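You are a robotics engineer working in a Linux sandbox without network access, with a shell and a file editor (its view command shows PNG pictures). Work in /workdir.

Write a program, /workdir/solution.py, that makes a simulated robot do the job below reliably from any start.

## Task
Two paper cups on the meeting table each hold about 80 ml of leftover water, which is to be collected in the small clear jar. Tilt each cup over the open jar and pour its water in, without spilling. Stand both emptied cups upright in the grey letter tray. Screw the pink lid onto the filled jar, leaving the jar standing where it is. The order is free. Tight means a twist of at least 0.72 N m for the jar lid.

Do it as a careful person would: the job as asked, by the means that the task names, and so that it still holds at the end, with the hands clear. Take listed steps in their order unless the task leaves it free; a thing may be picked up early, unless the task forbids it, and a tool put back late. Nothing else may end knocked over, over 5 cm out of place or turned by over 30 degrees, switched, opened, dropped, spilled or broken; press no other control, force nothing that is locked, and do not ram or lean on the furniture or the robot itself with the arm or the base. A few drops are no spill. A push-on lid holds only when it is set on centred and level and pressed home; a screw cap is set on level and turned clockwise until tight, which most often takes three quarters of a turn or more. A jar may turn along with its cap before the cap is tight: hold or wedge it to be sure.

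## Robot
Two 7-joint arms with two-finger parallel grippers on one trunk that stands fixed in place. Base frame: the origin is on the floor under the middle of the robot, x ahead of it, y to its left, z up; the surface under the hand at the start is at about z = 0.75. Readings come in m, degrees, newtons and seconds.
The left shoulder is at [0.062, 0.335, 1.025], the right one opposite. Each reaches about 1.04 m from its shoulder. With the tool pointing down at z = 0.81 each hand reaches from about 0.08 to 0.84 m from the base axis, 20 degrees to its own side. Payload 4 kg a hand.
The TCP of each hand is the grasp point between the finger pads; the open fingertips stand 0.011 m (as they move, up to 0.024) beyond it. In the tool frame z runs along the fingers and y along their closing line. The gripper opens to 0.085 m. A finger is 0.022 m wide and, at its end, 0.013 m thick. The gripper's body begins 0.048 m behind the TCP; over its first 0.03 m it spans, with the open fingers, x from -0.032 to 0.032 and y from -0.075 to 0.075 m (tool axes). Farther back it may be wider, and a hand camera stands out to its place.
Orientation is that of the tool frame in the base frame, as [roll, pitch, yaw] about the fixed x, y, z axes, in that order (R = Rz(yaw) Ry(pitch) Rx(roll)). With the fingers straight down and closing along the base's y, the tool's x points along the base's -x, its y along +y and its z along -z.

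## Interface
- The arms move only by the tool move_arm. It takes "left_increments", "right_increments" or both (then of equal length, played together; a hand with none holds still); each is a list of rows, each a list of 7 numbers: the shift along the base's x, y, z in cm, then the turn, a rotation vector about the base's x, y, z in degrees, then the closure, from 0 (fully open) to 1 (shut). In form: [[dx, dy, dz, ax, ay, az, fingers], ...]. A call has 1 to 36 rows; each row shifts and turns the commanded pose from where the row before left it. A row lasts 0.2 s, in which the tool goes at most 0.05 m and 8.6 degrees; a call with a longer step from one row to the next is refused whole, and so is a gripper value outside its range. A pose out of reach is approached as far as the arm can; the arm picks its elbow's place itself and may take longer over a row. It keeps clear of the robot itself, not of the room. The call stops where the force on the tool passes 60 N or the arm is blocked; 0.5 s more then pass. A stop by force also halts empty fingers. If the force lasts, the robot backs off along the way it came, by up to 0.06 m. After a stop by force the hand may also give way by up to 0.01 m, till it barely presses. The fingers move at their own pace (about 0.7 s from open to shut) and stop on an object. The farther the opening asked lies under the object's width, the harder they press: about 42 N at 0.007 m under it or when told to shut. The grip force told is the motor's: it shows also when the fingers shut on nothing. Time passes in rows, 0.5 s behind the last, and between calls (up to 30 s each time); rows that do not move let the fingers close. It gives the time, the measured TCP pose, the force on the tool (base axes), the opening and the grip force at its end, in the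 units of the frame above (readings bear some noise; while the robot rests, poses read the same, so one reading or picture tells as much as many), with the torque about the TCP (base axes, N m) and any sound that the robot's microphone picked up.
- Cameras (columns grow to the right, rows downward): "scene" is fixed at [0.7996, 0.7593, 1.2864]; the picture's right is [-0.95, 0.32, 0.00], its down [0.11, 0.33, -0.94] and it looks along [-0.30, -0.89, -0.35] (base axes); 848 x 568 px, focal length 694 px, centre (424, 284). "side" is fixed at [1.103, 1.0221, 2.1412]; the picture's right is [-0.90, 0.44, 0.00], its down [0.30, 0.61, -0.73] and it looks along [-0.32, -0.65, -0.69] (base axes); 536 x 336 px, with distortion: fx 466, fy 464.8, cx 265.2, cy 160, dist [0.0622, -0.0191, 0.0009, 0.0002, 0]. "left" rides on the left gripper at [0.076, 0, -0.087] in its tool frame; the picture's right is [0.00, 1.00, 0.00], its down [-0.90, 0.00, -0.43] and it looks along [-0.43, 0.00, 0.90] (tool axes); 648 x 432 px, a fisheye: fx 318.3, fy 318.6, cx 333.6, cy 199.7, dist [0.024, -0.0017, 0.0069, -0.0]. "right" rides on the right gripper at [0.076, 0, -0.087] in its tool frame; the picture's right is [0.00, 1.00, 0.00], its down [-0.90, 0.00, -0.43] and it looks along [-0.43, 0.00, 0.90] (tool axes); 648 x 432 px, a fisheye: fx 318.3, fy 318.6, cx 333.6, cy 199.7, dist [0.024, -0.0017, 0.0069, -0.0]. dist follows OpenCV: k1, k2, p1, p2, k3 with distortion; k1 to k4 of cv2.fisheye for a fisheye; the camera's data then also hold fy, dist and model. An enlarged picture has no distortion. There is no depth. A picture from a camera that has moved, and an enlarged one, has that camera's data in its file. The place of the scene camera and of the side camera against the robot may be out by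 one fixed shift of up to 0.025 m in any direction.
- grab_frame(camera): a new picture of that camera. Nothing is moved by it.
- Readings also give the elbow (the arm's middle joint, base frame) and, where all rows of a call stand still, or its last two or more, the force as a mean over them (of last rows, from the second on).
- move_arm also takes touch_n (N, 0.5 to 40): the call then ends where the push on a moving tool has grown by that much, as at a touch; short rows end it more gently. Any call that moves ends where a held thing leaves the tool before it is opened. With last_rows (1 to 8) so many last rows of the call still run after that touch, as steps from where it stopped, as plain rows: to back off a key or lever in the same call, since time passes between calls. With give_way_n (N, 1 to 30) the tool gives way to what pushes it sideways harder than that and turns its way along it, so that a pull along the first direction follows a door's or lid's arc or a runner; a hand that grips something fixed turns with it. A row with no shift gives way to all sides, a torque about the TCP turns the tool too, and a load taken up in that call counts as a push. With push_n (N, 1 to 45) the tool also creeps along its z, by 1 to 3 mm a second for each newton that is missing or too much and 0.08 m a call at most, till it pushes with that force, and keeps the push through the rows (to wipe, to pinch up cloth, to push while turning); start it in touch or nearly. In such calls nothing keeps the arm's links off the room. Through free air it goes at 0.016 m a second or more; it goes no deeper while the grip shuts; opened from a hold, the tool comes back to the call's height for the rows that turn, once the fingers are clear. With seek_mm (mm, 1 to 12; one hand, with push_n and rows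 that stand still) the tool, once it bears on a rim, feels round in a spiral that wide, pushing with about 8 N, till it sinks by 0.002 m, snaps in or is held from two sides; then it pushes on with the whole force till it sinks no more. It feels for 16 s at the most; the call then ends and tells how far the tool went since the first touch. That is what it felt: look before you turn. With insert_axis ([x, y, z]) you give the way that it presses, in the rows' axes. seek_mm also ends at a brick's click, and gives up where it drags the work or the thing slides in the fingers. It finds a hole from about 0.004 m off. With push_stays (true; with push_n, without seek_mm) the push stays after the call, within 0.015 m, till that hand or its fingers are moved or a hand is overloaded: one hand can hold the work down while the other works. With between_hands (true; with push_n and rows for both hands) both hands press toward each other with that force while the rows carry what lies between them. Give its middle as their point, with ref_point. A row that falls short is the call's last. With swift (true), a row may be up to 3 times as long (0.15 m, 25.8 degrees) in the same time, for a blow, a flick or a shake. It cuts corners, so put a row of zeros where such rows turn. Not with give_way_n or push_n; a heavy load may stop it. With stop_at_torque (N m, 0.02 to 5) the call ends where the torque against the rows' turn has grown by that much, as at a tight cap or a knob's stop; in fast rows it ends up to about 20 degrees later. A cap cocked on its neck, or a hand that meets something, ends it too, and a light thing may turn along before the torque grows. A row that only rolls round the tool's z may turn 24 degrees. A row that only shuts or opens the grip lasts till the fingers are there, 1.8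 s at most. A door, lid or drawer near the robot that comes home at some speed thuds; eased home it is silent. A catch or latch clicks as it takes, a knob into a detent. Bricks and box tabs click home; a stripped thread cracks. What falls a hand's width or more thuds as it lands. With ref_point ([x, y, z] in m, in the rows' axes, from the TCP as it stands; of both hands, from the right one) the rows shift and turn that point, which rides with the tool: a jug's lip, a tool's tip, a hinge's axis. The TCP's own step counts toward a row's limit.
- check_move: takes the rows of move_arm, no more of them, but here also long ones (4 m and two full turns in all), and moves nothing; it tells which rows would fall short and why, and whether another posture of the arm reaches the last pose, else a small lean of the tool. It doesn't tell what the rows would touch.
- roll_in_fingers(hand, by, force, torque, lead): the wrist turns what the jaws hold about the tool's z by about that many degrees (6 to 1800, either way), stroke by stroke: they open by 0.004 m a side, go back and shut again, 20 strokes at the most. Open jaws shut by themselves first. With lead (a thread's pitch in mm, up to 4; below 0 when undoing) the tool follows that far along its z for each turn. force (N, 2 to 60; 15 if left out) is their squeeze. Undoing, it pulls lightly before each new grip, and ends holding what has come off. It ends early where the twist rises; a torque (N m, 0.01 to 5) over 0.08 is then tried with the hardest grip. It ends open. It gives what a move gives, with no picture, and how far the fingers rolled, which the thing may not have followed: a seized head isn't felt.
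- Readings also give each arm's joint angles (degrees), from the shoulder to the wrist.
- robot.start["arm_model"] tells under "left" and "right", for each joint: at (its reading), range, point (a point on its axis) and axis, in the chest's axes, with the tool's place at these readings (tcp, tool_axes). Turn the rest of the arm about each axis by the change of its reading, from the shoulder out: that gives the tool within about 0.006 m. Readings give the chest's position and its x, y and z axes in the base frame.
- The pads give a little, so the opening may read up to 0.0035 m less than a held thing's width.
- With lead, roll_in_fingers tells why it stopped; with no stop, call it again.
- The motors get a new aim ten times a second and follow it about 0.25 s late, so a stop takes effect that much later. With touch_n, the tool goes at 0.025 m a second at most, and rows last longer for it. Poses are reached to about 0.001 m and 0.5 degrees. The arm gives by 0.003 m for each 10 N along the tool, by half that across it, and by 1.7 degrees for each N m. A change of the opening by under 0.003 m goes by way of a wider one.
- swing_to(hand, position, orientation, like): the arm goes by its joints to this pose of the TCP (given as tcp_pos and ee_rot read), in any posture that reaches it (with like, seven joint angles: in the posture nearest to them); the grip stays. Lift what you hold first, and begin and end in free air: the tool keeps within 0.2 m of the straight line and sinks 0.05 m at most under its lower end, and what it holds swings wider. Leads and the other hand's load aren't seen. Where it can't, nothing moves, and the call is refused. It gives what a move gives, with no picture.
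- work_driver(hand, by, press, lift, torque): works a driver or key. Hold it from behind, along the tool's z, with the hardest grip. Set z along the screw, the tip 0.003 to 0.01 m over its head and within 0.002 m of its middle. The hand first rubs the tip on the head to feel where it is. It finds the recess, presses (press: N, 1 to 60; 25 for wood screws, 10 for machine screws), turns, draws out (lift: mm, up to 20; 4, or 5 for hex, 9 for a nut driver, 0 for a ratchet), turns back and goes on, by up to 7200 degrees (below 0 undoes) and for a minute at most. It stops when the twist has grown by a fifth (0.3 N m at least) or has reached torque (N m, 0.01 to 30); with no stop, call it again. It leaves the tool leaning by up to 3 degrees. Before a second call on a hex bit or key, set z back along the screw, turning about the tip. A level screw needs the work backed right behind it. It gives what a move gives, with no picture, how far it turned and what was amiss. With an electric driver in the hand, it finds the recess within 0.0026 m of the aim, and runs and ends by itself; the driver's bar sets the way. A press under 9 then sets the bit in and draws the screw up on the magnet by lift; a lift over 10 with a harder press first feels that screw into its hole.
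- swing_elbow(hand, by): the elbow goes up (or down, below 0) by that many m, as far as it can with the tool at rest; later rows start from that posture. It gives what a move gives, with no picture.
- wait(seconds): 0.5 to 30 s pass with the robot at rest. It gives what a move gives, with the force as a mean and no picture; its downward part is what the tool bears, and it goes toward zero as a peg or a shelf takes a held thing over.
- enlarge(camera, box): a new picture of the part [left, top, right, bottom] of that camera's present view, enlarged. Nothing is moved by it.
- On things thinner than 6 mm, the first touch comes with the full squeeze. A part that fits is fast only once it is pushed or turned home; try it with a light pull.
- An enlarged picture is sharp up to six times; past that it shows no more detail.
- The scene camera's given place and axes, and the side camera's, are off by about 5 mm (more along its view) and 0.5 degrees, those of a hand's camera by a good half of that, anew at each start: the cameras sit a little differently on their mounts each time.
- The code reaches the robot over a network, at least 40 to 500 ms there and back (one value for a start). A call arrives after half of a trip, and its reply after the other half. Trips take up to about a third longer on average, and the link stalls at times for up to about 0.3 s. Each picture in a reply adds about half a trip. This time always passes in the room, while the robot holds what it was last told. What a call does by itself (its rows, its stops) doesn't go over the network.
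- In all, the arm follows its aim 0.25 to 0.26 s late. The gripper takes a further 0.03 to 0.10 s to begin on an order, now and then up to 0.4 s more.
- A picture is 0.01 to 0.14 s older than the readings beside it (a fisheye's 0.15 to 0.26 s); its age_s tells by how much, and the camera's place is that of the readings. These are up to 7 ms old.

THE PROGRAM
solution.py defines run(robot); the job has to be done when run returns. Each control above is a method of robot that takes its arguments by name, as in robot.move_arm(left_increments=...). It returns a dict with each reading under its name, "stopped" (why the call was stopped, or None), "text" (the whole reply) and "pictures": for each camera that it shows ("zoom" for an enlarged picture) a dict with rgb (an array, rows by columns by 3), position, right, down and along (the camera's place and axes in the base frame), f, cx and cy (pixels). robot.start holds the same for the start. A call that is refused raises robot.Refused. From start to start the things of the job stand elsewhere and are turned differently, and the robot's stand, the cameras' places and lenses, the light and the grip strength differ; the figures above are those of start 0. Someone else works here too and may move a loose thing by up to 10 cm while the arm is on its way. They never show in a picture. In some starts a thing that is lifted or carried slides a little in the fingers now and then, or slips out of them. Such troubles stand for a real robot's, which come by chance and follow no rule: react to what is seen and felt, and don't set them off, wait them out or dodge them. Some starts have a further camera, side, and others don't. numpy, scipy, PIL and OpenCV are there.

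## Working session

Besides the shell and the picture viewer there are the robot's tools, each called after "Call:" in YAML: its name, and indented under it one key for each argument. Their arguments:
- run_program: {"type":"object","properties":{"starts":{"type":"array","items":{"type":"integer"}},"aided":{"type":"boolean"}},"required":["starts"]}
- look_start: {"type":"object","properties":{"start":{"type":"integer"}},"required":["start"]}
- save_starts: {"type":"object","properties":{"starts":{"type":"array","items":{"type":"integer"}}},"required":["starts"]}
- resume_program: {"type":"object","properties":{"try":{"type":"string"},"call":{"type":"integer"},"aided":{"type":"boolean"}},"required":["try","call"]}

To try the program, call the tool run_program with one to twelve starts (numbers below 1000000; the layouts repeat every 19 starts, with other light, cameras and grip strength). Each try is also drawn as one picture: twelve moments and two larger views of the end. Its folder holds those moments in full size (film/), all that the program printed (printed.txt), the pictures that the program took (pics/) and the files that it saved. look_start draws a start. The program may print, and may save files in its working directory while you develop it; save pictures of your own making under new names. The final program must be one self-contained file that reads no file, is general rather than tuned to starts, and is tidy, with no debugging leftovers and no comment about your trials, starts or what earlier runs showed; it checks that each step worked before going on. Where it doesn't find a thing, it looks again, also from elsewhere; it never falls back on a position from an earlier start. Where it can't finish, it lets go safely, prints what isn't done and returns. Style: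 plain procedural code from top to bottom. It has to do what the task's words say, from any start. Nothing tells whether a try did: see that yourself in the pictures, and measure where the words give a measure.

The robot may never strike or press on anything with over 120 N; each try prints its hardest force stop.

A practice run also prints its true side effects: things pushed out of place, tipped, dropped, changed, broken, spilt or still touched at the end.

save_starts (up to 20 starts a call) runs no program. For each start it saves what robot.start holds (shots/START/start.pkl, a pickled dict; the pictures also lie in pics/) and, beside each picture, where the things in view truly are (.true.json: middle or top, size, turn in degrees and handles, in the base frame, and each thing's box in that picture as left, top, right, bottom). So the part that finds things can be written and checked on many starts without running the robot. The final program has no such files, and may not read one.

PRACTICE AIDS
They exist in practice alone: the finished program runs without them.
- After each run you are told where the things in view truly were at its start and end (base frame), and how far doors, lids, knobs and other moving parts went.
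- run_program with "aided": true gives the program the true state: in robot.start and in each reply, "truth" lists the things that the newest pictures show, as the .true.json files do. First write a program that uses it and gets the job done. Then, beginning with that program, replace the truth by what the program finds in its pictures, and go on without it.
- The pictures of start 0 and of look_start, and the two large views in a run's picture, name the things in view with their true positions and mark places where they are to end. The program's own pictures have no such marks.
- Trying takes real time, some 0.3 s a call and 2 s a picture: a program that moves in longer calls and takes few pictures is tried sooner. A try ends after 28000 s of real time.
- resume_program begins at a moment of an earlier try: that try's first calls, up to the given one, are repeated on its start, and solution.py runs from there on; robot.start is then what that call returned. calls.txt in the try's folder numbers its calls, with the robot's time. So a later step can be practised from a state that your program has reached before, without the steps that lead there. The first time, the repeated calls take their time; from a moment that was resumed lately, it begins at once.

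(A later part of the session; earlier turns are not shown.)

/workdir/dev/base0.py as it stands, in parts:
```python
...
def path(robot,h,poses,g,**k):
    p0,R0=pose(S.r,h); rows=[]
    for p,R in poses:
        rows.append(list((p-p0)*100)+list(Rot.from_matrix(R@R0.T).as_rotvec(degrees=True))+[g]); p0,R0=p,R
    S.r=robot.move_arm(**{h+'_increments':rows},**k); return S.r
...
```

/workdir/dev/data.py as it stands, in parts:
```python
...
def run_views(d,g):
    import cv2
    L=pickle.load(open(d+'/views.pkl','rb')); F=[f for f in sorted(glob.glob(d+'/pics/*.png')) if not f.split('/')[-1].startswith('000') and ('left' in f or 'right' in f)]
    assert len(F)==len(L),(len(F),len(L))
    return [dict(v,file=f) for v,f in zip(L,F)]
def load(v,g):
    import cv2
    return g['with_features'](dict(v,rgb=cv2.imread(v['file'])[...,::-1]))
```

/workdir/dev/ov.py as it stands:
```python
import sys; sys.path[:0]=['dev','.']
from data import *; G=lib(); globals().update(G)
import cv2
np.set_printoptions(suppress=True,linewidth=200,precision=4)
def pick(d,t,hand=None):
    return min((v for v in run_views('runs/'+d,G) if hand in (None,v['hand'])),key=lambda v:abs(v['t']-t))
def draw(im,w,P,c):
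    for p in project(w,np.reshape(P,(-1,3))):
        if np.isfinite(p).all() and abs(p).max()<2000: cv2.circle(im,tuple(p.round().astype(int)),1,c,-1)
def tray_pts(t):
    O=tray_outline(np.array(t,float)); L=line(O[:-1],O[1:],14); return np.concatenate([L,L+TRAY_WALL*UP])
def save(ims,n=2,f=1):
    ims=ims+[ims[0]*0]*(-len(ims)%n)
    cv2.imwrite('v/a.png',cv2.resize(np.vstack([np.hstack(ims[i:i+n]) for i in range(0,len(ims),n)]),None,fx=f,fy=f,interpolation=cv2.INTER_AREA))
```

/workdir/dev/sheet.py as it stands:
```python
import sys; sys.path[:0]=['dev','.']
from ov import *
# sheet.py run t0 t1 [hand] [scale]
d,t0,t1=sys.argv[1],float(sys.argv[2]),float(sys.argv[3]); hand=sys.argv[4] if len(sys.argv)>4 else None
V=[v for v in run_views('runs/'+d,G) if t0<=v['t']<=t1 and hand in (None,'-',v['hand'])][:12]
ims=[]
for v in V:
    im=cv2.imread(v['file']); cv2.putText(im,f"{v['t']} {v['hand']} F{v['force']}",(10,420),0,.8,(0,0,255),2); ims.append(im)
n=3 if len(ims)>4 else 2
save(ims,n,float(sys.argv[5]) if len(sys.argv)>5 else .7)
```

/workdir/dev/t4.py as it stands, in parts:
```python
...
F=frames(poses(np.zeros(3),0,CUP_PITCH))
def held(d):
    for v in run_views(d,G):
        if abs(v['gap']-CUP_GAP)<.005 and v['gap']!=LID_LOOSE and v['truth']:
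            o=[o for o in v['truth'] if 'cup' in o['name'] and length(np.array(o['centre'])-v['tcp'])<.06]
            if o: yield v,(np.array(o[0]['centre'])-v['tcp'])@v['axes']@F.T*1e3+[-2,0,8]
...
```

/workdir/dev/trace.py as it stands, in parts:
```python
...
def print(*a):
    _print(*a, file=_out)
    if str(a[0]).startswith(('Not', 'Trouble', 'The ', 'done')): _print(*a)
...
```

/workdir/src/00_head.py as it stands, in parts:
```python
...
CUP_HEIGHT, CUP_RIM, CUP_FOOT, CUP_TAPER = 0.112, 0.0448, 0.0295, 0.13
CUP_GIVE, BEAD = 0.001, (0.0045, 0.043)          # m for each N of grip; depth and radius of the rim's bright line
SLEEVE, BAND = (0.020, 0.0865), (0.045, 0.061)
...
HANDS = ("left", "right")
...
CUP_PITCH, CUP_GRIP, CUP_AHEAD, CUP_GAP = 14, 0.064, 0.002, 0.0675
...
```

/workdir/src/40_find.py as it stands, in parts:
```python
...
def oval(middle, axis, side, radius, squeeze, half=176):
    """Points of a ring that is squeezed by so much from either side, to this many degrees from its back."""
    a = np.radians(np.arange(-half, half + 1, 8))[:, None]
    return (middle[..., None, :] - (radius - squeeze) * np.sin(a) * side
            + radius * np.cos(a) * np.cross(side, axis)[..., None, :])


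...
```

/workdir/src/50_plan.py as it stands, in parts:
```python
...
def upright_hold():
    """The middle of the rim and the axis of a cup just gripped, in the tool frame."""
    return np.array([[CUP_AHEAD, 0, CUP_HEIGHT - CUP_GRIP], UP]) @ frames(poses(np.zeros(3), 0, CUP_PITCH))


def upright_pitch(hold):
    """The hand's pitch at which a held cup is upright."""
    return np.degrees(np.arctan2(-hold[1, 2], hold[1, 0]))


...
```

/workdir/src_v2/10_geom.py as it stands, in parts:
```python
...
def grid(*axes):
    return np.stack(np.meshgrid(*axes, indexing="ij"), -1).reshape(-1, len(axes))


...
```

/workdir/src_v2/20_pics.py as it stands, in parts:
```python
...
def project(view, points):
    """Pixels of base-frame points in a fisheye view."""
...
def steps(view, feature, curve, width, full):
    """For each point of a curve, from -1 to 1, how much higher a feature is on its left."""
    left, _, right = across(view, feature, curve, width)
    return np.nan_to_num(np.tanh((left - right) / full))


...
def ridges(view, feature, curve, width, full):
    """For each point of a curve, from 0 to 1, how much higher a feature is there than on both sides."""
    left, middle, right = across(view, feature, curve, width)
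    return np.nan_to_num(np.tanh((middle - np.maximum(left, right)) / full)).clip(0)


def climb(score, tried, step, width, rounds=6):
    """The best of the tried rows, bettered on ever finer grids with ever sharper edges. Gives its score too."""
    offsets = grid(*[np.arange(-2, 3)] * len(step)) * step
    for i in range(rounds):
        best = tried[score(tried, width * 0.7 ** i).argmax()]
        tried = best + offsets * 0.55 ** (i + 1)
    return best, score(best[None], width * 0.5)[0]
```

```bash
cd /workdir && cat > dev/t14.py <<'E'
import sys,re,glob
for d in sorted(sum((glob.glob('runs/'+a) for a in sys.argv[1:]),[])):
    R=[re.match(r'(\S+) (\w+) (\d+) rows (\[.*?\]) elbow (\[.*?\]) (\[.*?\]) F (\[.*?\]) (\S+) (\S+) (.*)',l) for l in open(d+'/moves.txt')]
    for i,m in enumerate(R):
        if i and m[3]=='1' and .06<float(m[8])<.0715 and R[i-1][2]==m[2] and float(R[i-1][8])>.08 and abs(eval(m[4])[2]-.816)<.006:
            print(d[5:],m[1],m[2][0],'z',eval(R[i-1][4])[2],' | '.join(f"{x[3]}r z{eval(x[4])[2]} {x[8]} {x[9]}N Fz{eval(x[7])[2]}{' L' if 'left the' in x[10] else ''}" for x in R[i:i+3]))
E
python dev/t14.py '014*' '016*'; grep -E '^1(5|6|7|8|9)[0-9]\.' runs/016_start109/moves.txt | cut -c1-220; python dev/sheet.py 016_start109 150 245 left
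```

```text
014_start24 104.1 r z 0.8148 1r z0.8158 0.0684 2.3N Fz2.0 | 1r z0.8146 0.0669 9.8N Fz-0.2 | 5r z0.8349 0.0666 9.4N Fz-1.3
014_start24 231.9 r z 0.8154 1r z0.8168 0.0697 5.8N Fz1.7 | 5r z0.8352 0.0697 6.4N Fz-0.7 | 8r z0.9704 0.0697 5.7N Fz-1.5
014_start28 98.2 r z 0.8135 1r z0.8147 0.0709 7.1N Fz1.6 | 5r z0.8342 0.0696 5.7N Fz-1.4 | 8r z0.9708 0.0697 6.0N Fz-1.1
014_start28 212.8 l z 0.815 1r z0.8163 0.0699 5.7N Fz1.4 | 5r z0.8351 0.0697 5.0N Fz-0.7 | 8r z0.9712 0.0697 4.9N Fz-1.0
014_start30 98.2 r z 0.815 1r z0.815 0.0686 5.9N Fz1.5 L | 5r z0.8344 0.0686 5.5N Fz-1.0 | 8r z0.9708 0.0686 5.2N Fz-0.6
014_start30 258.3 l z 0.8157 1r z0.8167 0.0691 7.4N Fz2.7 | 5r z0.8347 0.0691 6.0N Fz-1.4 | 8r z0.9705 0.0691 6.5N Fz-1.2
014_start33 97.0 l z 0.8146 1r z0.8162 0.0693 6.9N Fz2.5 | 5r z0.834 0.0693 6.2N Fz-1.5 | 8r z0.9709 0.0693 6.4N Fz-0.5
014_start33 204.2 l z 0.8149 1r z0.816 0.0695 5.8N Fz2.9 | 5r z0.8351 0.0695 5.0N Fz-0.8 | 8r z0.9701 0.0695 5.6N Fz-0.7
014_start34 125.8 l z 0.816 1r z0.8169 0.0704 8.8N Fz2.7 | 5r z0.836 0.07 5.8N Fz-0.6 | 8r z0.9731 0.07 6.8N Fz-1.2
014_start34 241.7 l z 0.8144 1r z0.8154 0.07 8.0N Fz3.0 | 5r z0.8348 0.0694 5.2N Fz-0.8 | 8r z0.971 0.0694 6.1N Fz-1.3
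014_start37 102.5 r z 0.8136 1r z0.8144 0.0702 6.7N Fz3.0 | 5r z0.8327 0.0696 5.0N Fz-1.9 | 8r z0.9689 0.0696 4.7N Fz-0.9
014_start37 227.5 l z 0.8129 1r z0.8141 0.0696 6.2N Fz2.6 | 5r z0.8343 0.0696 5.4N Fz-0.8 | 8r z0.9678 0.0696 5.5N Fz-1.2
016_start100 105.6 r z 0.8154 1r z0.8161 0.0712 7.3N Fz2.9 | 5r z0.8347 0.0701 5.9N Fz-1.3 | 8r z0.9721 0.0701 6.0N Fz-0.9
016_start100 221.4 l z 0.8126 1r z0.8139 0.0694 6.4N Fz1.2 | 5r z0.8328 0.0691 4.8N Fz-2.1 | 8r z0.9689 0.0691 4.5N Fz-0.8
016_start101 96.7 r z 0.8135 1r z0.8146 0.0705 6.3N Fz0.8 | 5r z0.833 0.0693 4.9N Fz-0.6 | 8r z0.9696 0.0693 5.3N Fz-1.5
016_start101 294.2 r z 0.814 1r z0.8149 0.0693 5.5N Fz2.1 | 5r z0.8345 0.0693 5.0N Fz0.4 | 8r z0.9702 0.0693 5.5N Fz-1.8
016_start101 401.5 l z 0.8155 1r z0.8171 0.0696 6.6N Fz2.3 | 5r z0.8357 0.0696 4.8N Fz0.8 | 8r z0.9726 0.0696 4.9N Fz-0.2
016_start102 103.3 l z 0.815 1r z0.8163 0.0699 6.6N Fz1.7 | 5r z0.835 0.0687 5.9N Fz-1.3 | 8r z0.9712 0.0687 5.5N Fz-1.0
016_start102 220.1 r z 0.8148 1r z0.8163 0.0683 9.3N Fz2.8 | 5r z0.8168 0.0691 5.2N Fz0.7 L | 4r z0.8342 0.0691 4.3N Fz-1.0
016_start103 106.2 l z 0.8138 1r z0.8157 0.0695 6.8N Fz1.2 | 5r z0.8343 0.0689 6.4N Fz-0.6 | 8r z0.9712 0.0689 6.5N Fz-1.0
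016_start103 229.4 r z 0.8135 1r z0.815 0.068 11.3N Fz3.0 | 5r z0.8136 0.0696 4.3N Fz1.0 L | 4r z0.8352 0.0702 8.3N Fz0.2 L
016_start103 514.8 r z 0.8123 1r z0.8131 0.0668 6.3N Fz0.3 | 5r z0.8324 0.0668 5.2N Fz0.0 | 8r z0.9675 0.0668 5.3N Fz-0.5
016_start104 98.3 r z 0.8145 1r z0.8157 0.0676 1.6N Fz0.8 | 1r z0.815 0.068 7.8N Fz-0.1 | 5r z0.8347 0.068 7.7N Fz-0.2
016_start104 207.1 l z 0.8164 1r z0.8172 0.0691 6.1N Fz1.7 | 5r z0.8366 0.0691 5.9N Fz-1.2 | 8r z0.9741 0.0691 6.1N Fz-1.3
016_start105 103.5 r z 0.8157 1r z0.8168 0.0705 6.3N Fz1.2 | 5r z0.8342 0.0696 4.9N Fz-1.6 | 8r z0.9718 0.0696 4.2N Fz-0.5
016_start105 215.9 l z 0.8148 1r z0.816 0.071 8.5N Fz2.0 | 5r z0.8356 0.07 6.2N Fz-0.2 | 8r z0.972 0.07 5.7N Fz-1.4
016_start106 100.5 r z 0.8152 1r z0.8166 0.0674 9.6N Fz2.9 | 5r z0.8151 0.0695 5.1N Fz0.6 L | 4r z0.8333 0.0686 4.7N Fz-1.8
016_start106 213.2 l z 0.8131 1r z0.814 0.0695 7.2N Fz2.4 | 5r z0.8334 0.069 5.7N Fz-0.4 | 8r z0.97 0.069 5.5N Fz-1.0
016_start107 104.3 r z 0.8147 1r z0.816 0.0679 9.3N Fz2.8 | 5r z0.8354 0.0688 7.1N Fz-0.9 | 8r z0.9708 0.0697 7.4N Fz-0.3
016_start108 115.1 r z 0.8146 1r z0.8155 0.0702 5.9N Fz2.1 | 5r z0.8351 0.0697 4.3N Fz-0.9 | 8r z0.9721 0.0697 4.4N Fz-0.8
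016_start108 408.9 l z 0.8148 1r z0.8158 0.0691 5.9N Fz2.5 | 5r z0.835 0.0691 5.1N Fz0.3 | 8r z0.971 0.0691 5.5N Fz-0.1
016_start108 493.6 r z 0.8123 1r z0.8131 0.0689 5.4N Fz0.4 | 5r z0.832 0.0689 5.2N Fz-2.9 | 8r z0.9674 0.0689 4.9N Fz-1.8
016_start109 107.9 l z 0.8158 1r z0.8177 0.0697 9.1N Fz2.0 | 5r z0.8349 0.069 6.0N Fz0.0 | 8r z0.9716 0.0695 5.9N Fz-1.1
016_start109 246.2 l z 0.8145 1r z0.8141 0.0689 4.2N Fz0.7 L | 5r z0.8352 0.0689 3.5N Fz-1.3 | 8r z0.9696 0.0689 3.8N Fz-0.9
016_start110 153.4 l z 0.8148 1r z0.8163 0.0701 7.4N Fz2.9 | 5r z0.8344 0.0693 6.8N Fz-0.7 | 8r z0.972 0.0693 6.8N Fz-1.2
016_start110 278.0 l z 0.8161 1r z0.8169 0.07 8.0N Fz2.0 | 5r z0.8348 0.0694 6.3N Fz0.2 | 8r z0.9713 0.0696 6.2N Fz-0.2
016_start111 127.1 l z 0.8141 1r z0.8149 0.0702 7.7N Fz3.0 | 5r z0.8344 0.0694 6.1N Fz-0.6 | 8r z0.9723 0.0694 5.9N Fz-1.5
016_start111 258.3 l z 0.8153 1r z0.8166 0.0704 7.7N Fz2.7 | 5r z0.8353 0.0692 6.9N Fz-1.2 | 8r z0.97 0.0692 6.2N Fz-1.3
150.3 left 23 rows [0.7507, -0.1479, 0.8918] elbow [0.3607, 0.1047, 1.2197] [38.0, 62.5, -4.4, 84.2, -22.8, -47.3, -24.6] F [0.3, 0.5, 0.0] 0.0689 6.6 []
156.2 left 11 rows [0.7523, -0.1457, 0.9711] elbow [0.2912, 0.083, 1.2738] [47.8, 53.5, 13.2, 85.2, -23.8, -33.5, 5.7] F [0.0, -0.1, 0.1] 0.0689 7.1 []
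172.3 left 14 rows [0.9858, -0.0261, 0.9713] elbow [0.4624, 0.2621, 1.1316] [10.0, 76.1, -36.7, 28.4, 19.7, 12.7, 17.4] F [-0.3, 0.2, 0.0] 0.0814 0.2 []
176.0 left 4 rows [0.9858, -0.0261, 0.9714] elbow [0.4624, 0.2621, 1.1316] [10.0, 76.1, -36.7, 28.4, 19.7, 12.7, 17.3] F [-0.4, 0.4, 0.4] 0.0681 0.1 ['stopped in row 1 (left hand): the held thing left the tool; the comma
177.4 left 1 rows [0.9858, -0.0261, 0.9714] elbow [0.4624, 0.2621, 1.1316] [10.0, 76.1, -36.7, 28.4, 19.7, 12.7, 17.3] F [-0.3, 0.8, -0.5] 0.0849 0.1 []
178.9 left 3 rows [0.9858, -0.0261, 0.9714] elbow [0.4624, 0.2621, 1.1316] [10.0, 76.1, -36.7, 28.4, 19.7, 12.7, 17.3] F [-0.5, 0.1, -0.3] 0.0849 0.1 []
183.8 left 20 rows [0.7291, 0.388, 1.1187] elbow [0.1863, 0.3974, 1.4209] [-26.4, 19.9, -23.7, 100.4, 8.7, 1.4, 0.0] F [0.1, 0.1, 0.1] 0.0849 0.1 []
191.2 left 19 rows [0.4447, 0.4629, 1.2309] elbow [0.0557, 0.331, 1.445] [-65.3, -0.1, -4.8, 101.2, 119.3, -84.8, -80.2] F [-0.6, 1.2, -0.1] 0.0849 0.1 []
192.3 right 1 rows [0.4444, -0.4603, 1.2316] elbow [0.0561, -0.33, 1.4457] [-61.1, -0.5, -0.9, 101.3, 119.7, -84.8, -80.7] F [-0.5, -0.3, 0.6] 0.0849 0.0 []
193.8 right 3 rows [0.4444, -0.4603, 1.2315] elbow [0.0561, -0.33, 1.4457] [-61.1, -0.5, -0.9, 101.3, 119.7, -84.8, -80.7] F [-0.3, -1.1, -0.4] 0.0849 0.1 []
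197.1 left 12 rows [0.4449, 0.4629, 1.2311] elbow [0.0557, 0.331, 1.445] [-65.3, -0.1, -4.7, 101.2, 119.3, -84.8, -80.1] F [-0.6, -0.4, 0.9] 0.0849 0.0 []
```

View /workdir/v/a.png

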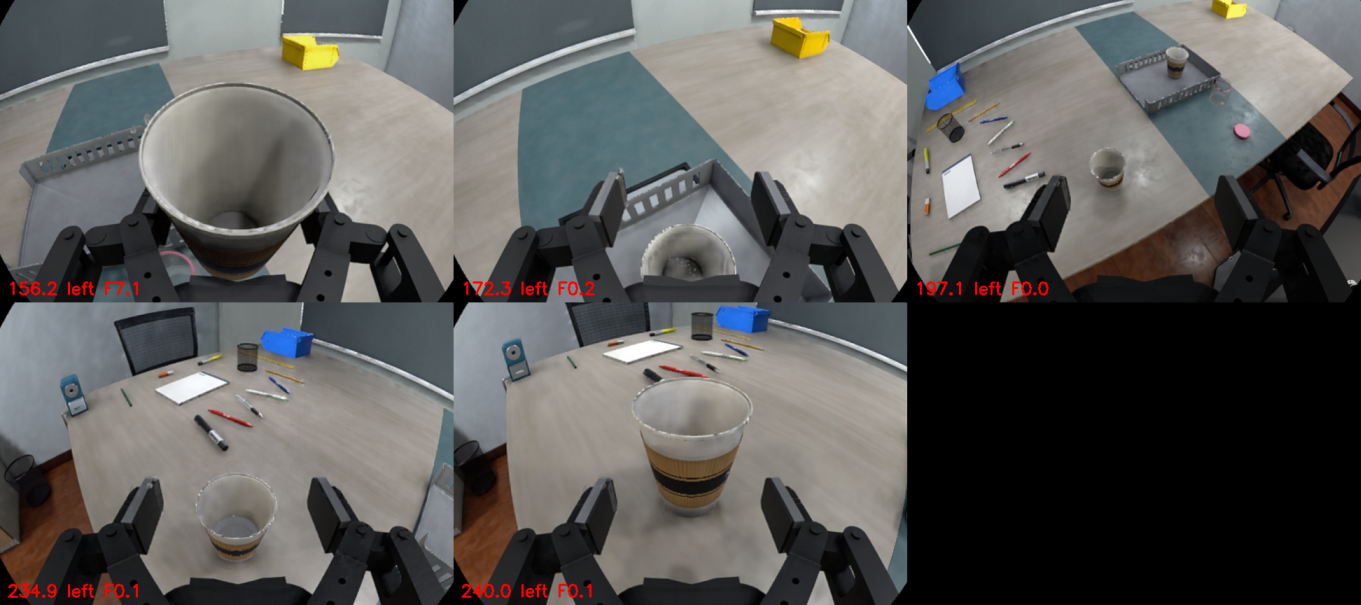

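```bash
cd /workdir && python - <<'E'
import sys; sys.path[:0]=['dev','.']
from ov import *
ims=[cv2.imread(pick(d,t,h)['file']) for d,t,h in [('016_start103',233.2,'right'),('016_start103',270.5,'right'),('016_start108',187.7,'right'),('016_start101',163.9,'right'),('016_start109',322.2,'left'),('016_start107',106.6,'right')]]
save([i[60:420,130:530] for i in ims],3,1)
E
grep -E '^(2[5-9]|3[0-3])[0-9]\.' runs/016_start101/moves.txt | cut -c1-150; grep -E 'plan|found' runs/016_start101/trace.txt | grep -v as_pl | cut -c1-250 | tail -9
```

```text
252.2 right 13 rows [0.9839, -0.2174, 0.8532] elbow [0.4567, -0.2455, 1.1382] [13.0, 74.0, 15.8, 60.8, 6.7, -31.2, -20.5] F [-0.4, -0.8, -1.4] 0.0852 
255.2 right 8 rows [0.9839, -0.2168, 0.9697] elbow [0.425, -0.2575, 1.2194] [11.6, 62.3, 12.1, 63.0, 13.1, -22.4, -22.1] F [0.3, 1.1, -0.4] 0.0852 0.1
261.7 right 20 rows [0.7298, -0.385, 1.1202] elbow [0.1851, -0.3962, 1.4234] [-26.4, 20.0, -24.4, 100.3, 38.9, 1.5, -30.0] F [-1.3, -0.2, 0.3] 0.0852 
268.8 right 19 rows [0.4448, -0.4604, 1.2298] elbow [0.0526, -0.3337, 1.4473] [-64.9, -0.3, -4.8, 101.3, 119.7, -84.6, -80.4] F [0.5, 0.0, 0.3] 0.0852
279.6 right 23 rows [0.596, -0.3389, 0.9702] elbow [0.1603, 0.0808, 1.0031] [77.6, 92.0, 98.5, 110.9, -44.8, 31.2, -45.0] F [0.1, 0.2, 0.0] 0.0852 0.0
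288.6 right 8 rows [0.596, -0.3395, 0.843] elbow [0.2636, 0.0087, 1.1686] [59.7, 69.3, 40.1, 107.7, 67.9, 42.1, -159.6] F [-0.2, 0.2, -0.1] 0.0852 0.0
292.2 right 12 rows [0.6441, -0.4074, 0.814] elbow [0.3164, -0.0153, 1.1212] [51.8, 76.3, 45.2, 104.0, 76.1, 33.5, -166.3] F [-0.5, -0.6, 0.4] 0.0852 
294.2 right 1 rows [0.6449, -0.407, 0.8149] elbow [0.3175, -0.0123, 1.1224] [51.7, 76.3, 45.1, 103.8, 75.9, 33.7, -166.0] F [-0.7, 0.9, 2.1] 0.0693 5.
295.9 right 5 rows [0.6449, -0.4074, 0.8345] elbow [0.315, -0.0133, 1.1362] [52.0, 73.7, 46.0, 105.0, 76.4, 33.5, -164.5] F [0.3, 0.0, 0.4] 0.0693 5.0
298.9 right 8 rows [0.6441, -0.4062, 0.9702] elbow [0.2726, -0.0536, 1.2617] [53.7, 54.9, 49.7, 108.0, 75.2, 37.0, -146.8] F [-0.8, 0.0, -1.8] 0.0693 
306.8 right 28 rows [0.6302, 0.0208, 0.9708] elbow [0.4112, -0.5472, 1.1054] [-30.3, 80.0, -79.2, 102.4, 160.7, 2.8, -79.0] F [0.1, -0.2, -1.2] 0.0693
310.6 right 11 rows [0.6303, 0.0221, 0.9611] elbow [0.4136, -0.5457, 1.0911] [-30.2, 81.8, -79.2, 102.2, 160.0, 3.0, -35.5] F [-0.1, 0.0, -1.0] 0.0693
314.6 right 6 rows [0.6303, 0.0209, 0.8866] elbow [0.4182, -0.5496, 1.0046] [-30.4, 93.4, -78.7, 101.2, 153.5, 4.7, -17.8] F [0.1, 0.6, -0.4] 0.0693 5
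320.4 right 7 rows [0.6246, 0.0262, 0.8799] elbow [0.4206, -0.5498, 0.9968] [-30.1, 94.7, -79.2, 102.2, 153.1, 6.7, -1.8] F [-0.4, -0.3, -1.1] 0.0693 
328.0 right 31 rows [0.5898, 0.043, 0.9128] elbow [0.4219, -0.543, 1.0091] [-29.2, 92.9, -82.7, 108.9, 153.7, 14.2, 51.9] F [0.4, -0.8, -0.2] 0.0693 5
335.5 right 23 rows [0.621, 0.0307, 0.8994] elbow [0.416, -0.5471, 0.9955] [-29.9, 95.1, -83.5, 103.2, 133.2, 10.4, 36.3] F [0.3, -0.2, -0.4] 0.0693 4
336.4 left 1 rows [0.4437, 0.4612, 1.2307] elbow [0.0516, 0.327, 1.4488] [-58.9, -0.7, 1.4, 101.5, 119.8, -84.6, -80.6] F [0.0, -0.6, -0.1] 0.0852 0.0
337.7 left 3 rows [0.4437, 0.4612, 1.2307] elbow [0.0516, 0.327, 1.4488] [-58.9, -0.7, 1.4, 101.5, 119.8, -84.6, -80.6] F [-0.1, -1.1, 0.1] 0.0852 0.0
200.3 plan right [ 0.99 -0.22  0.97  8.64 14.37  0.  ] effort 3.2 best 3.2
219.1 plan right [ 0.98 -0.22  0.97  8.64 13.47  0.  ] effort 2.1 best 2.1
268.8 plan right [  0.64  -0.41   0.81 -55.06  14.     0.  ] effort 1.0 best 1.0
298.9 plan right [   0.59    0.04    0.91   67.64   13.09 -112.32] effort 0.4 best 0.4
337.7 plan right [ 0.62 -0.28  0.97 51.93 12.54  0.  ] effort 1.5 best 1.5
380.4 plan left [  0.67  -0.21   0.81 -30.21  14.     0.  ] effort 0.5 best 0.5
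406.2 plan left [  0.59   0.05   0.91 -72.31  13.59 112.68] effort 0.5 best 0.5
447.6 plan left [  0.59   0.05   0.91 -72.26  13.59 112.68] effort 0.5 best 0.5
485.4 plan left [  0.83  -0.11   0.97 -40.95  21.59   0.  ] effort 3.7 best 3.7
```

View /workdir/v/a.png

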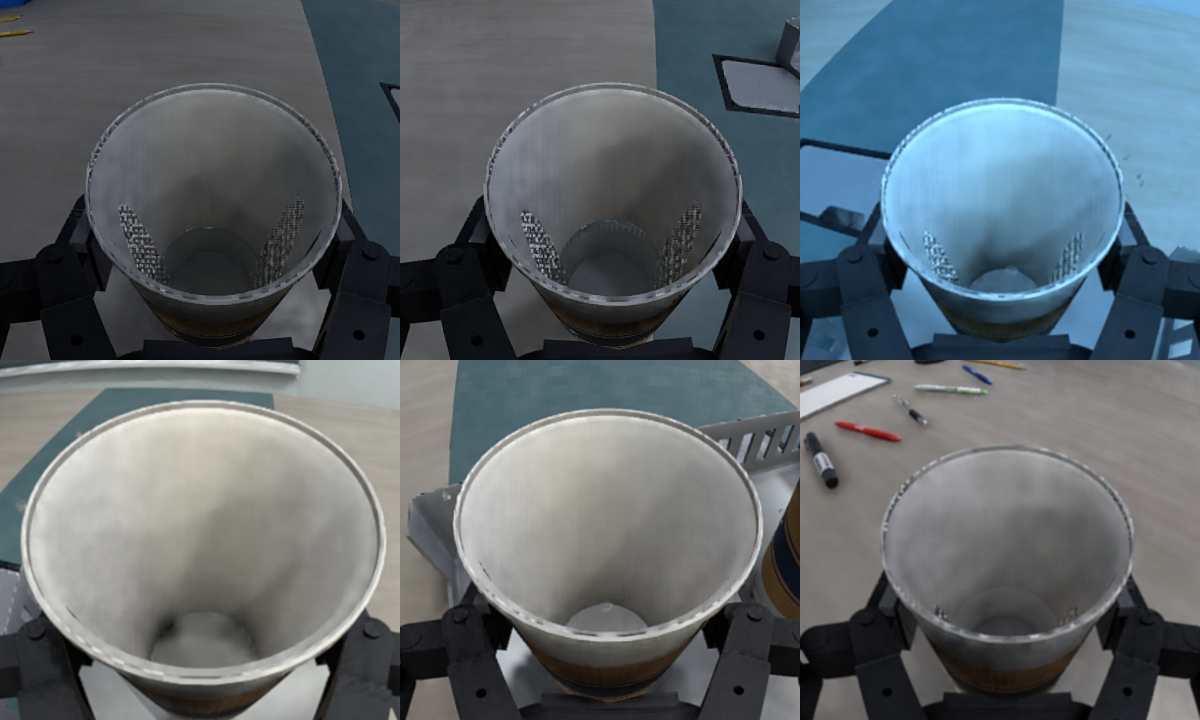

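```bash
cd /workdir && cat > dev/t12.py <<'E'
import sys,time; sys.path[:0]=['dev','.']
from t4 import *
import glob
V=[(d,v,t) for d in sorted(glob.glob('runs/014_*')) for v,t in held(d)][::2]
SL={'103':[(231,515,(4,0,-21))],'107':[(106,107,(4,0,-11)),(110,130,(4,0,-30))],'108':[(180,400,(4,0,-21))]}
for d in sorted(glob.glob('runs/016_*')):
    last=None
    for v in run_views(d,G):
        if .055<v['gap']<.069 and v['force']>1.5 and (last is None or v['t']!=last):
            t=[x for a,b,x in SL.get(d[-3:],[]) if a<=v['t']<=b]; last=v['t']
            if d[-3:]=='103' and 330<v['t']<515: continue
            V.append((d,v,np.array(t[0] if t else (2,0,-2.))))
def variant(view, squeeze, W, wr, we, pa, r0=BEAD):
    expected=upright_hold()
    side, upright = view["axes"][:, 1], view["axes"] @ expected[1]
    ahead = np.cross(upright, side)
    heights = np.array([SLEEVE[1], BAND[1], BAND[0], SLEEVE[0]])[:, None]
    def placed(rows):
        axis = upright * np.cos(np.radians(rows[:, 3:])) + ahead * np.sin(np.radians(rows[:, 3:]))
        shift = rows[:, :3] @ [ahead, side, upright] + (CUP_HEIGHT - CUP_GRIP) * (axis - upright)
        return view["tcp"] + view["axes"] @ expected[0] + shift, axis
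    def score(rows, width):
        middle, axis = placed(rows)
        rim = oval(middle - r0[0] * axis, axis, side, r0[1], squeeze)
        girths = oval(middle[:, None] - (CUP_HEIGHT - heights) * axis[:, None], axis[:, None], side, CUP_FOOT + CUP_TAPER * heights[:, None], squeeze, 48)
        s= - 0.001 * np.abs(rows[:, 3]) - pa*np.abs(rows[:,0]-.002) + steps(view, "tan", girths, width, 0.08).mean(2) @ W
        if wr: s=s+wr * ridges(view, "light", rim, width + 0.0013, 0.08).mean(1)
        if we:
            l=view['light']; 
            if 'rough' not in view: view['rough']=np.tanh(cv2.GaussianBlur(np.abs(l-cv2.GaussianBlur(l,(0,0),2)),(0,0),1.5)/.03)
            s=s+we*ridges(view,'rough',rim,width+.0035,.4).mean(1)
        return s
    near = grid(np.linspace(-0.006, 0.012, 10), [0], np.linspace(-0.036, 0.04, 39), np.linspace(-20, 20, 11))
    best, fit = climb(score, near, [0.002, 0.001, 0.002, 3], .002)
    middle, axis = placed(best[None])
    return np.concatenate([middle - view["tcp"], axis]) @ view["axes"], fit
W=[.22,-.06,.06,-.04]
opts={'ridge':(W,.72,0,4),'rough':(W,0,.72,4),'both':(W,.36,.36,4)}
if __name__=='__main__':
  R={k:[] for k in opts}
  for d,v,t in V:
    w=load(v,G)
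    for k,o in opts.items():
        h,fit=variant(w,min(CUP_GIVE*v['force'],.006),*o)
        e=(h[0]-.056*h[1]-upright_hold()[0]+.056*upright_hold()[1])@F.T*1e3-t
        R[k].append([*e,upright_pitch(h)-CUP_PITCH,fit])
  pickle.dump((R,[(d,v['t'],v['hand']) for d,v,t in V]),open('/tmp/R.pkl','wb'))
  for k in R:
    E=np.array(R[k]); bad=np.abs(E[:,:3]).max(1)>6; print(k,len(E),'bad',bad.sum(),'mean',E[~bad].mean(0),'sd',E[~bad].std(0),'minfit',E[~bad,4].min().round(2),'lean>4',(np.abs(E[:,3])>4).sum(), sorted({V[i][0][-3:] for i in np.flatnonzero(bad)}))
E
time python dev/t12.py
```

```text
ridge 330 bad 18 mean [-0.72 -0.32  0.08 -0.95  0.5 ] sd [1.35 0.47 1.44 1.35 0.07] minfit 0.3 lean>4 33 ['101', '103', '107', '108', '109']
rough 330 bad 25 mean [-1.98 -0.07  3.77 -0.89  0.59] sd [1.15 0.33 1.42 1.72 0.08] minfit 0.29 lean>4 22 ['100', '101', '103', '108']
both 330 bad 49 mean [-1.73 -0.23  3.48 -0.65  0.46] sd [1.28 0.36 1.88 1.43 0.07] minfit 0.18 lean>4 31 ['100', '101', '103', '104', '106', '107', '108']
real	5m55.183s
user	5m39.648s
sys	0m19.231s
```

```bash
cd /workdir && cat > dev/t15.py <<'E'
import sys; sys.path[:0]=['dev','.']
from t12 import *
R,K=pickle.load(open('/tmp/R.pkl','rb')); E=np.array(R['ridge'])
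bad=np.flatnonzero((np.abs(E[:,:3]).max(1)>6))
for i in bad: print(K[i][0][-3:],K[i][1],E[i],np.array(R['rough'][i]))
seen={}; 
for i in bad: seen.setdefault(K[i][0],[]).append(i)
ims=[]
for i in [x for l in seen.values() for x in l[:1]]+[list(seen.values())[1][-1]]:
    d,v,t=V[i]; w=load(v,G); sq=min(CUP_GIVE*v['force'],.006); h,fit=variant(w,sq,*opts['ridge']); im=cv2.resize(w['rgb'][...,::-1],None,fx=1.25,fy=1.25)
    h0=upright_hold(); h0[0]+=t@F*1e-3
    for hh,c in ((h,(0,0,255)),(h0,(0,255,0))):
        for p in project(w,oval(v['tcp']+v['axes']@(hh[0]-BEAD[0]*hh[1]),v['axes']@hh[1],v['axes'][:,1],BEAD[1],sq)): cv2.circle(im,tuple((p*1.25).astype(int)),1,c,-1)
    ims.append(im[60:500,170:670]); print(d,((v['position']-v['tcp'])@v['axes']*1e3),v['f'],v['cx'],v['cy'])
ims=(ims+[ims[0]*0]*6)[:6]
cv2.imwrite('v/a.png',np.vstack([np.hstack(ims[:3]),np.hstack(ims[3:])]))
E
python dev/t15.py
```

```text
101 160.2 [  0.82  -0.99  24.51 -18.46   0.28] [-3.28  0.26  5.55 -0.59  0.47]
101 163.9 [  1.64   1.24  28.7  -14.91   0.32] [-3.3  -0.12  5.75 -0.87  0.49]
101 181.3 [ -2.06   0.03  31.55 -13.27   0.37] [-3.31  0.18  5.37 -0.78  0.56]
101 196.5 [  0.33  -1.27  24.51 -18.46   0.27] [-3.28  0.09  5.65 -0.72  0.45]
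101 200.3 [  2.27  -0.31  28.57 -15.49   0.29] [-3.08  0.13  5.46 -0.47  0.48]
101 234.8 [  0.73   1.02  23.63 -18.88   0.29] [-3.26  0.19  5.67 -0.59  0.42]
101 239.3 [  1.35  -1.32  28.29 -15.59   0.31] [-3.25  0.09  5.32 -0.66  0.48]
103 233.2 [-5.02 -2.32 56.97 -7.73  0.43] [-1.84 -0.84  3.71 -1.53  0.56]
103 573.4 [  2.52  -0.9  -13.95  -3.47   0.34] [-2.01 -0.43  6.18 -0.    0.67]
103 577.3 [  2.81  -0.43 -15.09  -3.85   0.37] [-2.01 -0.4   6.33 -0.    0.68]
107 110.4 [-1.89 -0.48 -8.4   0.12  0.29] [-3.4  -0.48 -0.45 16.07  0.32]
107 117.9 [-1.26 -0.   -8.47  0.66  0.35] [-1.75 -0.8  -4.68 -5.46  0.3 ]
107 124.6 [ 5.46  0.69 -7.55  7.18  0.24] [-2.73 -0.31 -4.06 -5.97  0.3 ]
107 128.3 [-1.28  0.48 -8.61  0.54  0.37] [ -1.24  -0.72  -4.81 -10.08   0.29]
108 522.8 [-2.32  0.03  8.09 -0.27  0.5 ] [-2.04 -0.67  7.31 -0.47  0.7 ]
109 122.5 [ 2.5  -0.72 -6.77 -1.85  0.42] [ 0.91 -0.07  0.3  -0.2   0.55]
109 129.6 [ 2.85 -0.63 -6.87 -1.43  0.44] [ 0.73  0.1   0.67 -0.43  0.58]
109 133.4 [ 2.33 -0.21 -6.83 -2.08  0.41] [ 0.62  0.17  0.67 -0.47  0.57]
runs/016_start101 [ 71.3    0.16 -75.21] 318.3 333.6 199.7
runs/016_start103 [ 71.71  -2.51 -82.07] 318.3 333.6 199.7
runs/016_start107 [ 80.12  -0.79 -88.46] 318.3 333.6 199.7
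runs/016_start108 [ 76.66   0.61 -85.81] 318.3 333.6 199.7
runs/016_start109 [ 76.06  -1.01 -85.7 ] 318.3 333.6 199.7
runs/016_start103 [ 71.71  -2.51 -82.07] 318.3 333.6 199.7
```

View /workdir/v/a.png

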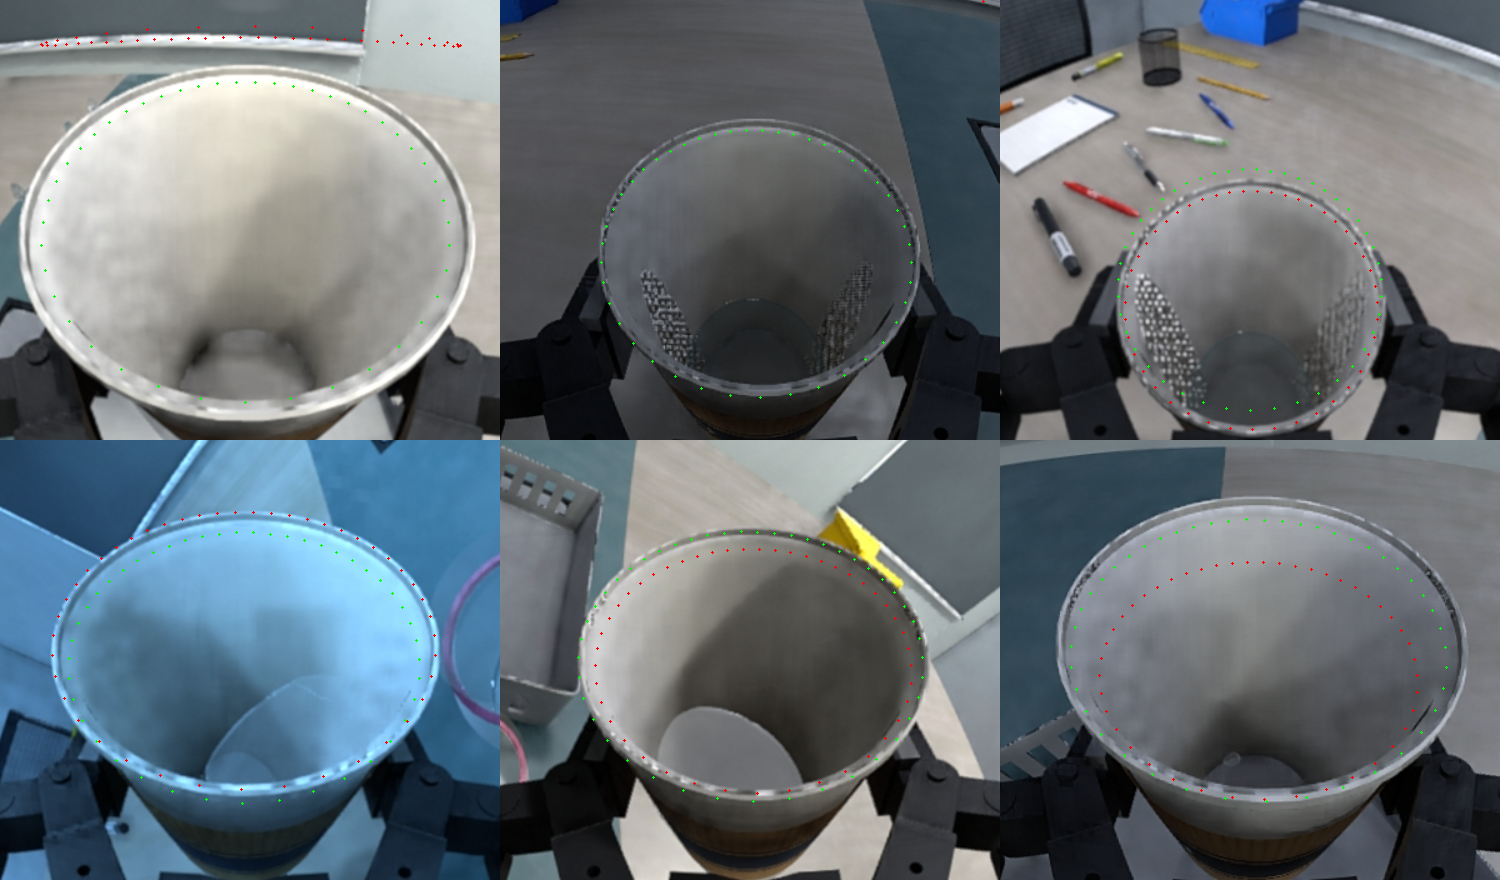

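```bash
cd /workdir && python - <<'E'
import sys; sys.path[:0]=['dev','.']
from ov import *
import json,glob
for d in sorted(glob.glob('runs/016_*')):
    V=run_views(d,G); s=d[-3:]
    for h in HANDS:
        v=[v for v in V if v['hand']==h][-1]; j=json.load(open(v['file'][:-4]+'.json'))
        a=np.array(v['along'])@v['axes']
        s+=f" | {((np.array(j['position'])-v['tcp'])@v['axes']*1e3).round(1)} {((v['position']-v['tcp'])@v['axes']*1e3).round(1)} tilt {np.degrees(np.arctan2(-a[0],a[2])):.1f} f {v['f']:.0f}"
    print(s)
E
cat > /tmp/p.py <<'E'
import re
s=open('/workdir/dev/t12.py').read()
s=re.sub(r"opts=\{.*?\}\n","opts={'ridge':(W,0,.72,4,(.001,.0445)),'rough':(W,0,.72,4,(.0,.0435)),'c':(W,0,.72,4,(.002,.0455))}\n",s)
s=s.replace("- 0.001 * np.abs(rows[:, 3])","- 0.002 * np.abs(rows[:, 3])").replace("(4,0,-30)","(4,0,-35)").replace("-0.036, 0.04, 39","-0.04, 0.04, 41")
s=s.replace("pickle.dump((R","[print(k,'014',np.array(R[k])[[V[i][0][5:8]=='014' for i in range(len(V))]].mean(0),np.array(R[k])[[V[i][0][5:8]=='014' for i in range(len(V))]].std(0)) for k in R]; pickle.dump((R")
open('/workdir/dev/t12.py','w').write(s)
E
python /tmp/p.py; time python dev/t12.py
```

```text
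100 | [ 75.4   0.2 -86.2] [ 76.   -2.6 -86.6] tilt 25.5 f 318 | [ 77.3   1.  -87.8] [ 73.1  -1.5 -83.1] tilt 25.5 f 318
101 | [ 75.7  -0.4 -86.5] [ 72.9   1.6 -81.8] tilt 25.5 f 318 | [ 77.9  -0.3 -86.5] [ 71.3   0.2 -75.2] tilt 25.5 f 318
102 | [ 75.3   0.2 -86.8] [ 78.2  -2.1 -90.4] tilt 25.5 f 318 | [ 76.5   1.1 -88.3] [ 76.6   1.6 -84.6] tilt 25.5 f 318
103 | [ 75.5  -0.4 -86.5] [ 74.7   1.  -79.7] tilt 25.4 f 318 | [ 75.9  -0.3 -88. ] [ 71.7  -2.5 -82.1] tilt 25.5 f 318
104 | [ 77.5  -0.3 -85.5] [ 74.   -1.3 -91.1] tilt 25.6 f 318 | [ 77.5   0.4 -87.9] [ 76.5  -0.  -92.8] tilt 25.5 f 318
105 | [ 75.7   0.1 -87. ] [ 76.8   2.5 -81.7] tilt 25.5 f 318 | [ 76.6   0.9 -88. ] [ 76.7  -3.3 -81.6] tilt 25.6 f 318
106 | [ 75.8   0.2 -86.3] [ 79.1  -0.5 -91.7] tilt 25.4 f 318 | [ 76.9  -0.3 -87.5] [ 76.5   1.8 -86.4] tilt 25.5 f 318
107 | [ 75.7  -0.4 -86.3] [ 77.2  -0.4 -91. ] tilt 25.5 f 318 | [ 76.4  -2.1 -87.2] [ 80.1  -0.8 -88.5] tilt 25.5 f 318
108 | [ 76.3  -0.  -85.9] [ 71.3  -1.1 -83.8] tilt 25.5 f 318 | [ 77.9  -0.4 -86. ] [ 76.7   0.6 -85.8] tilt 25.5 f 318
109 | [ 75.6   0.3 -87.2] [ 76.1  -1.  -85.7] tilt 25.3 f 318 | [ 76.1  -0.4 -87.6] [ 73.3  -2.1 -81. ] tilt 25.5 f 318
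110 | [ 76.5  -0.3 -86.1] [ 70.6   1.4 -82.9] tilt 25.4 f 318 | [ 77.6   0.7 -87.7] [ 73.7  -0.2 -83.1] tilt 25.5 f 318
111 | [ 77.   -0.1 -85.8] [ 72.8   0.4 -81.6] tilt 25.6 f 318 | [ 77.4  -0.7 -87.6] [ 73.3  -1.7 -80.9] tilt 25.4 f 318
ridge 014 [ 0.16  0.01 -0.95 -1.17  0.65] [0.6  0.4  0.68 1.07 0.07]
rough 014 [-0.19  0.02 -1.03 -1.79  0.59] [0.62 0.41 0.97 2.04 0.06]
c 014 [ 0.39 -0.   -0.86 -1.11  0.61] [1.64 0.36 1.16 2.05 0.08]
ridge 330 bad 1 mean [-0.68 -0.08 -0.94 -1.17  0.62] sd [1.28 0.26 1.36 1.48 0.09] minfit 0.29 lean>4 22 ['107']
rough 330 bad 2 mean [-0.82 -0.08 -1.02 -1.45  0.57] sd [1.2  0.25 1.4  1.09 0.07] minfit 0.29 lean>4 12 ['107', 't28']
c 330 bad 7 mean [-0.57 -0.11 -0.74 -1.13  0.57] sd [1.42 0.37 1.46 2.07 0.09] minfit 0.28 lean>4 28 ['102', '107', 't24']
real	5m11.460s
user	5m5.762s
sys	0m16.955s
```

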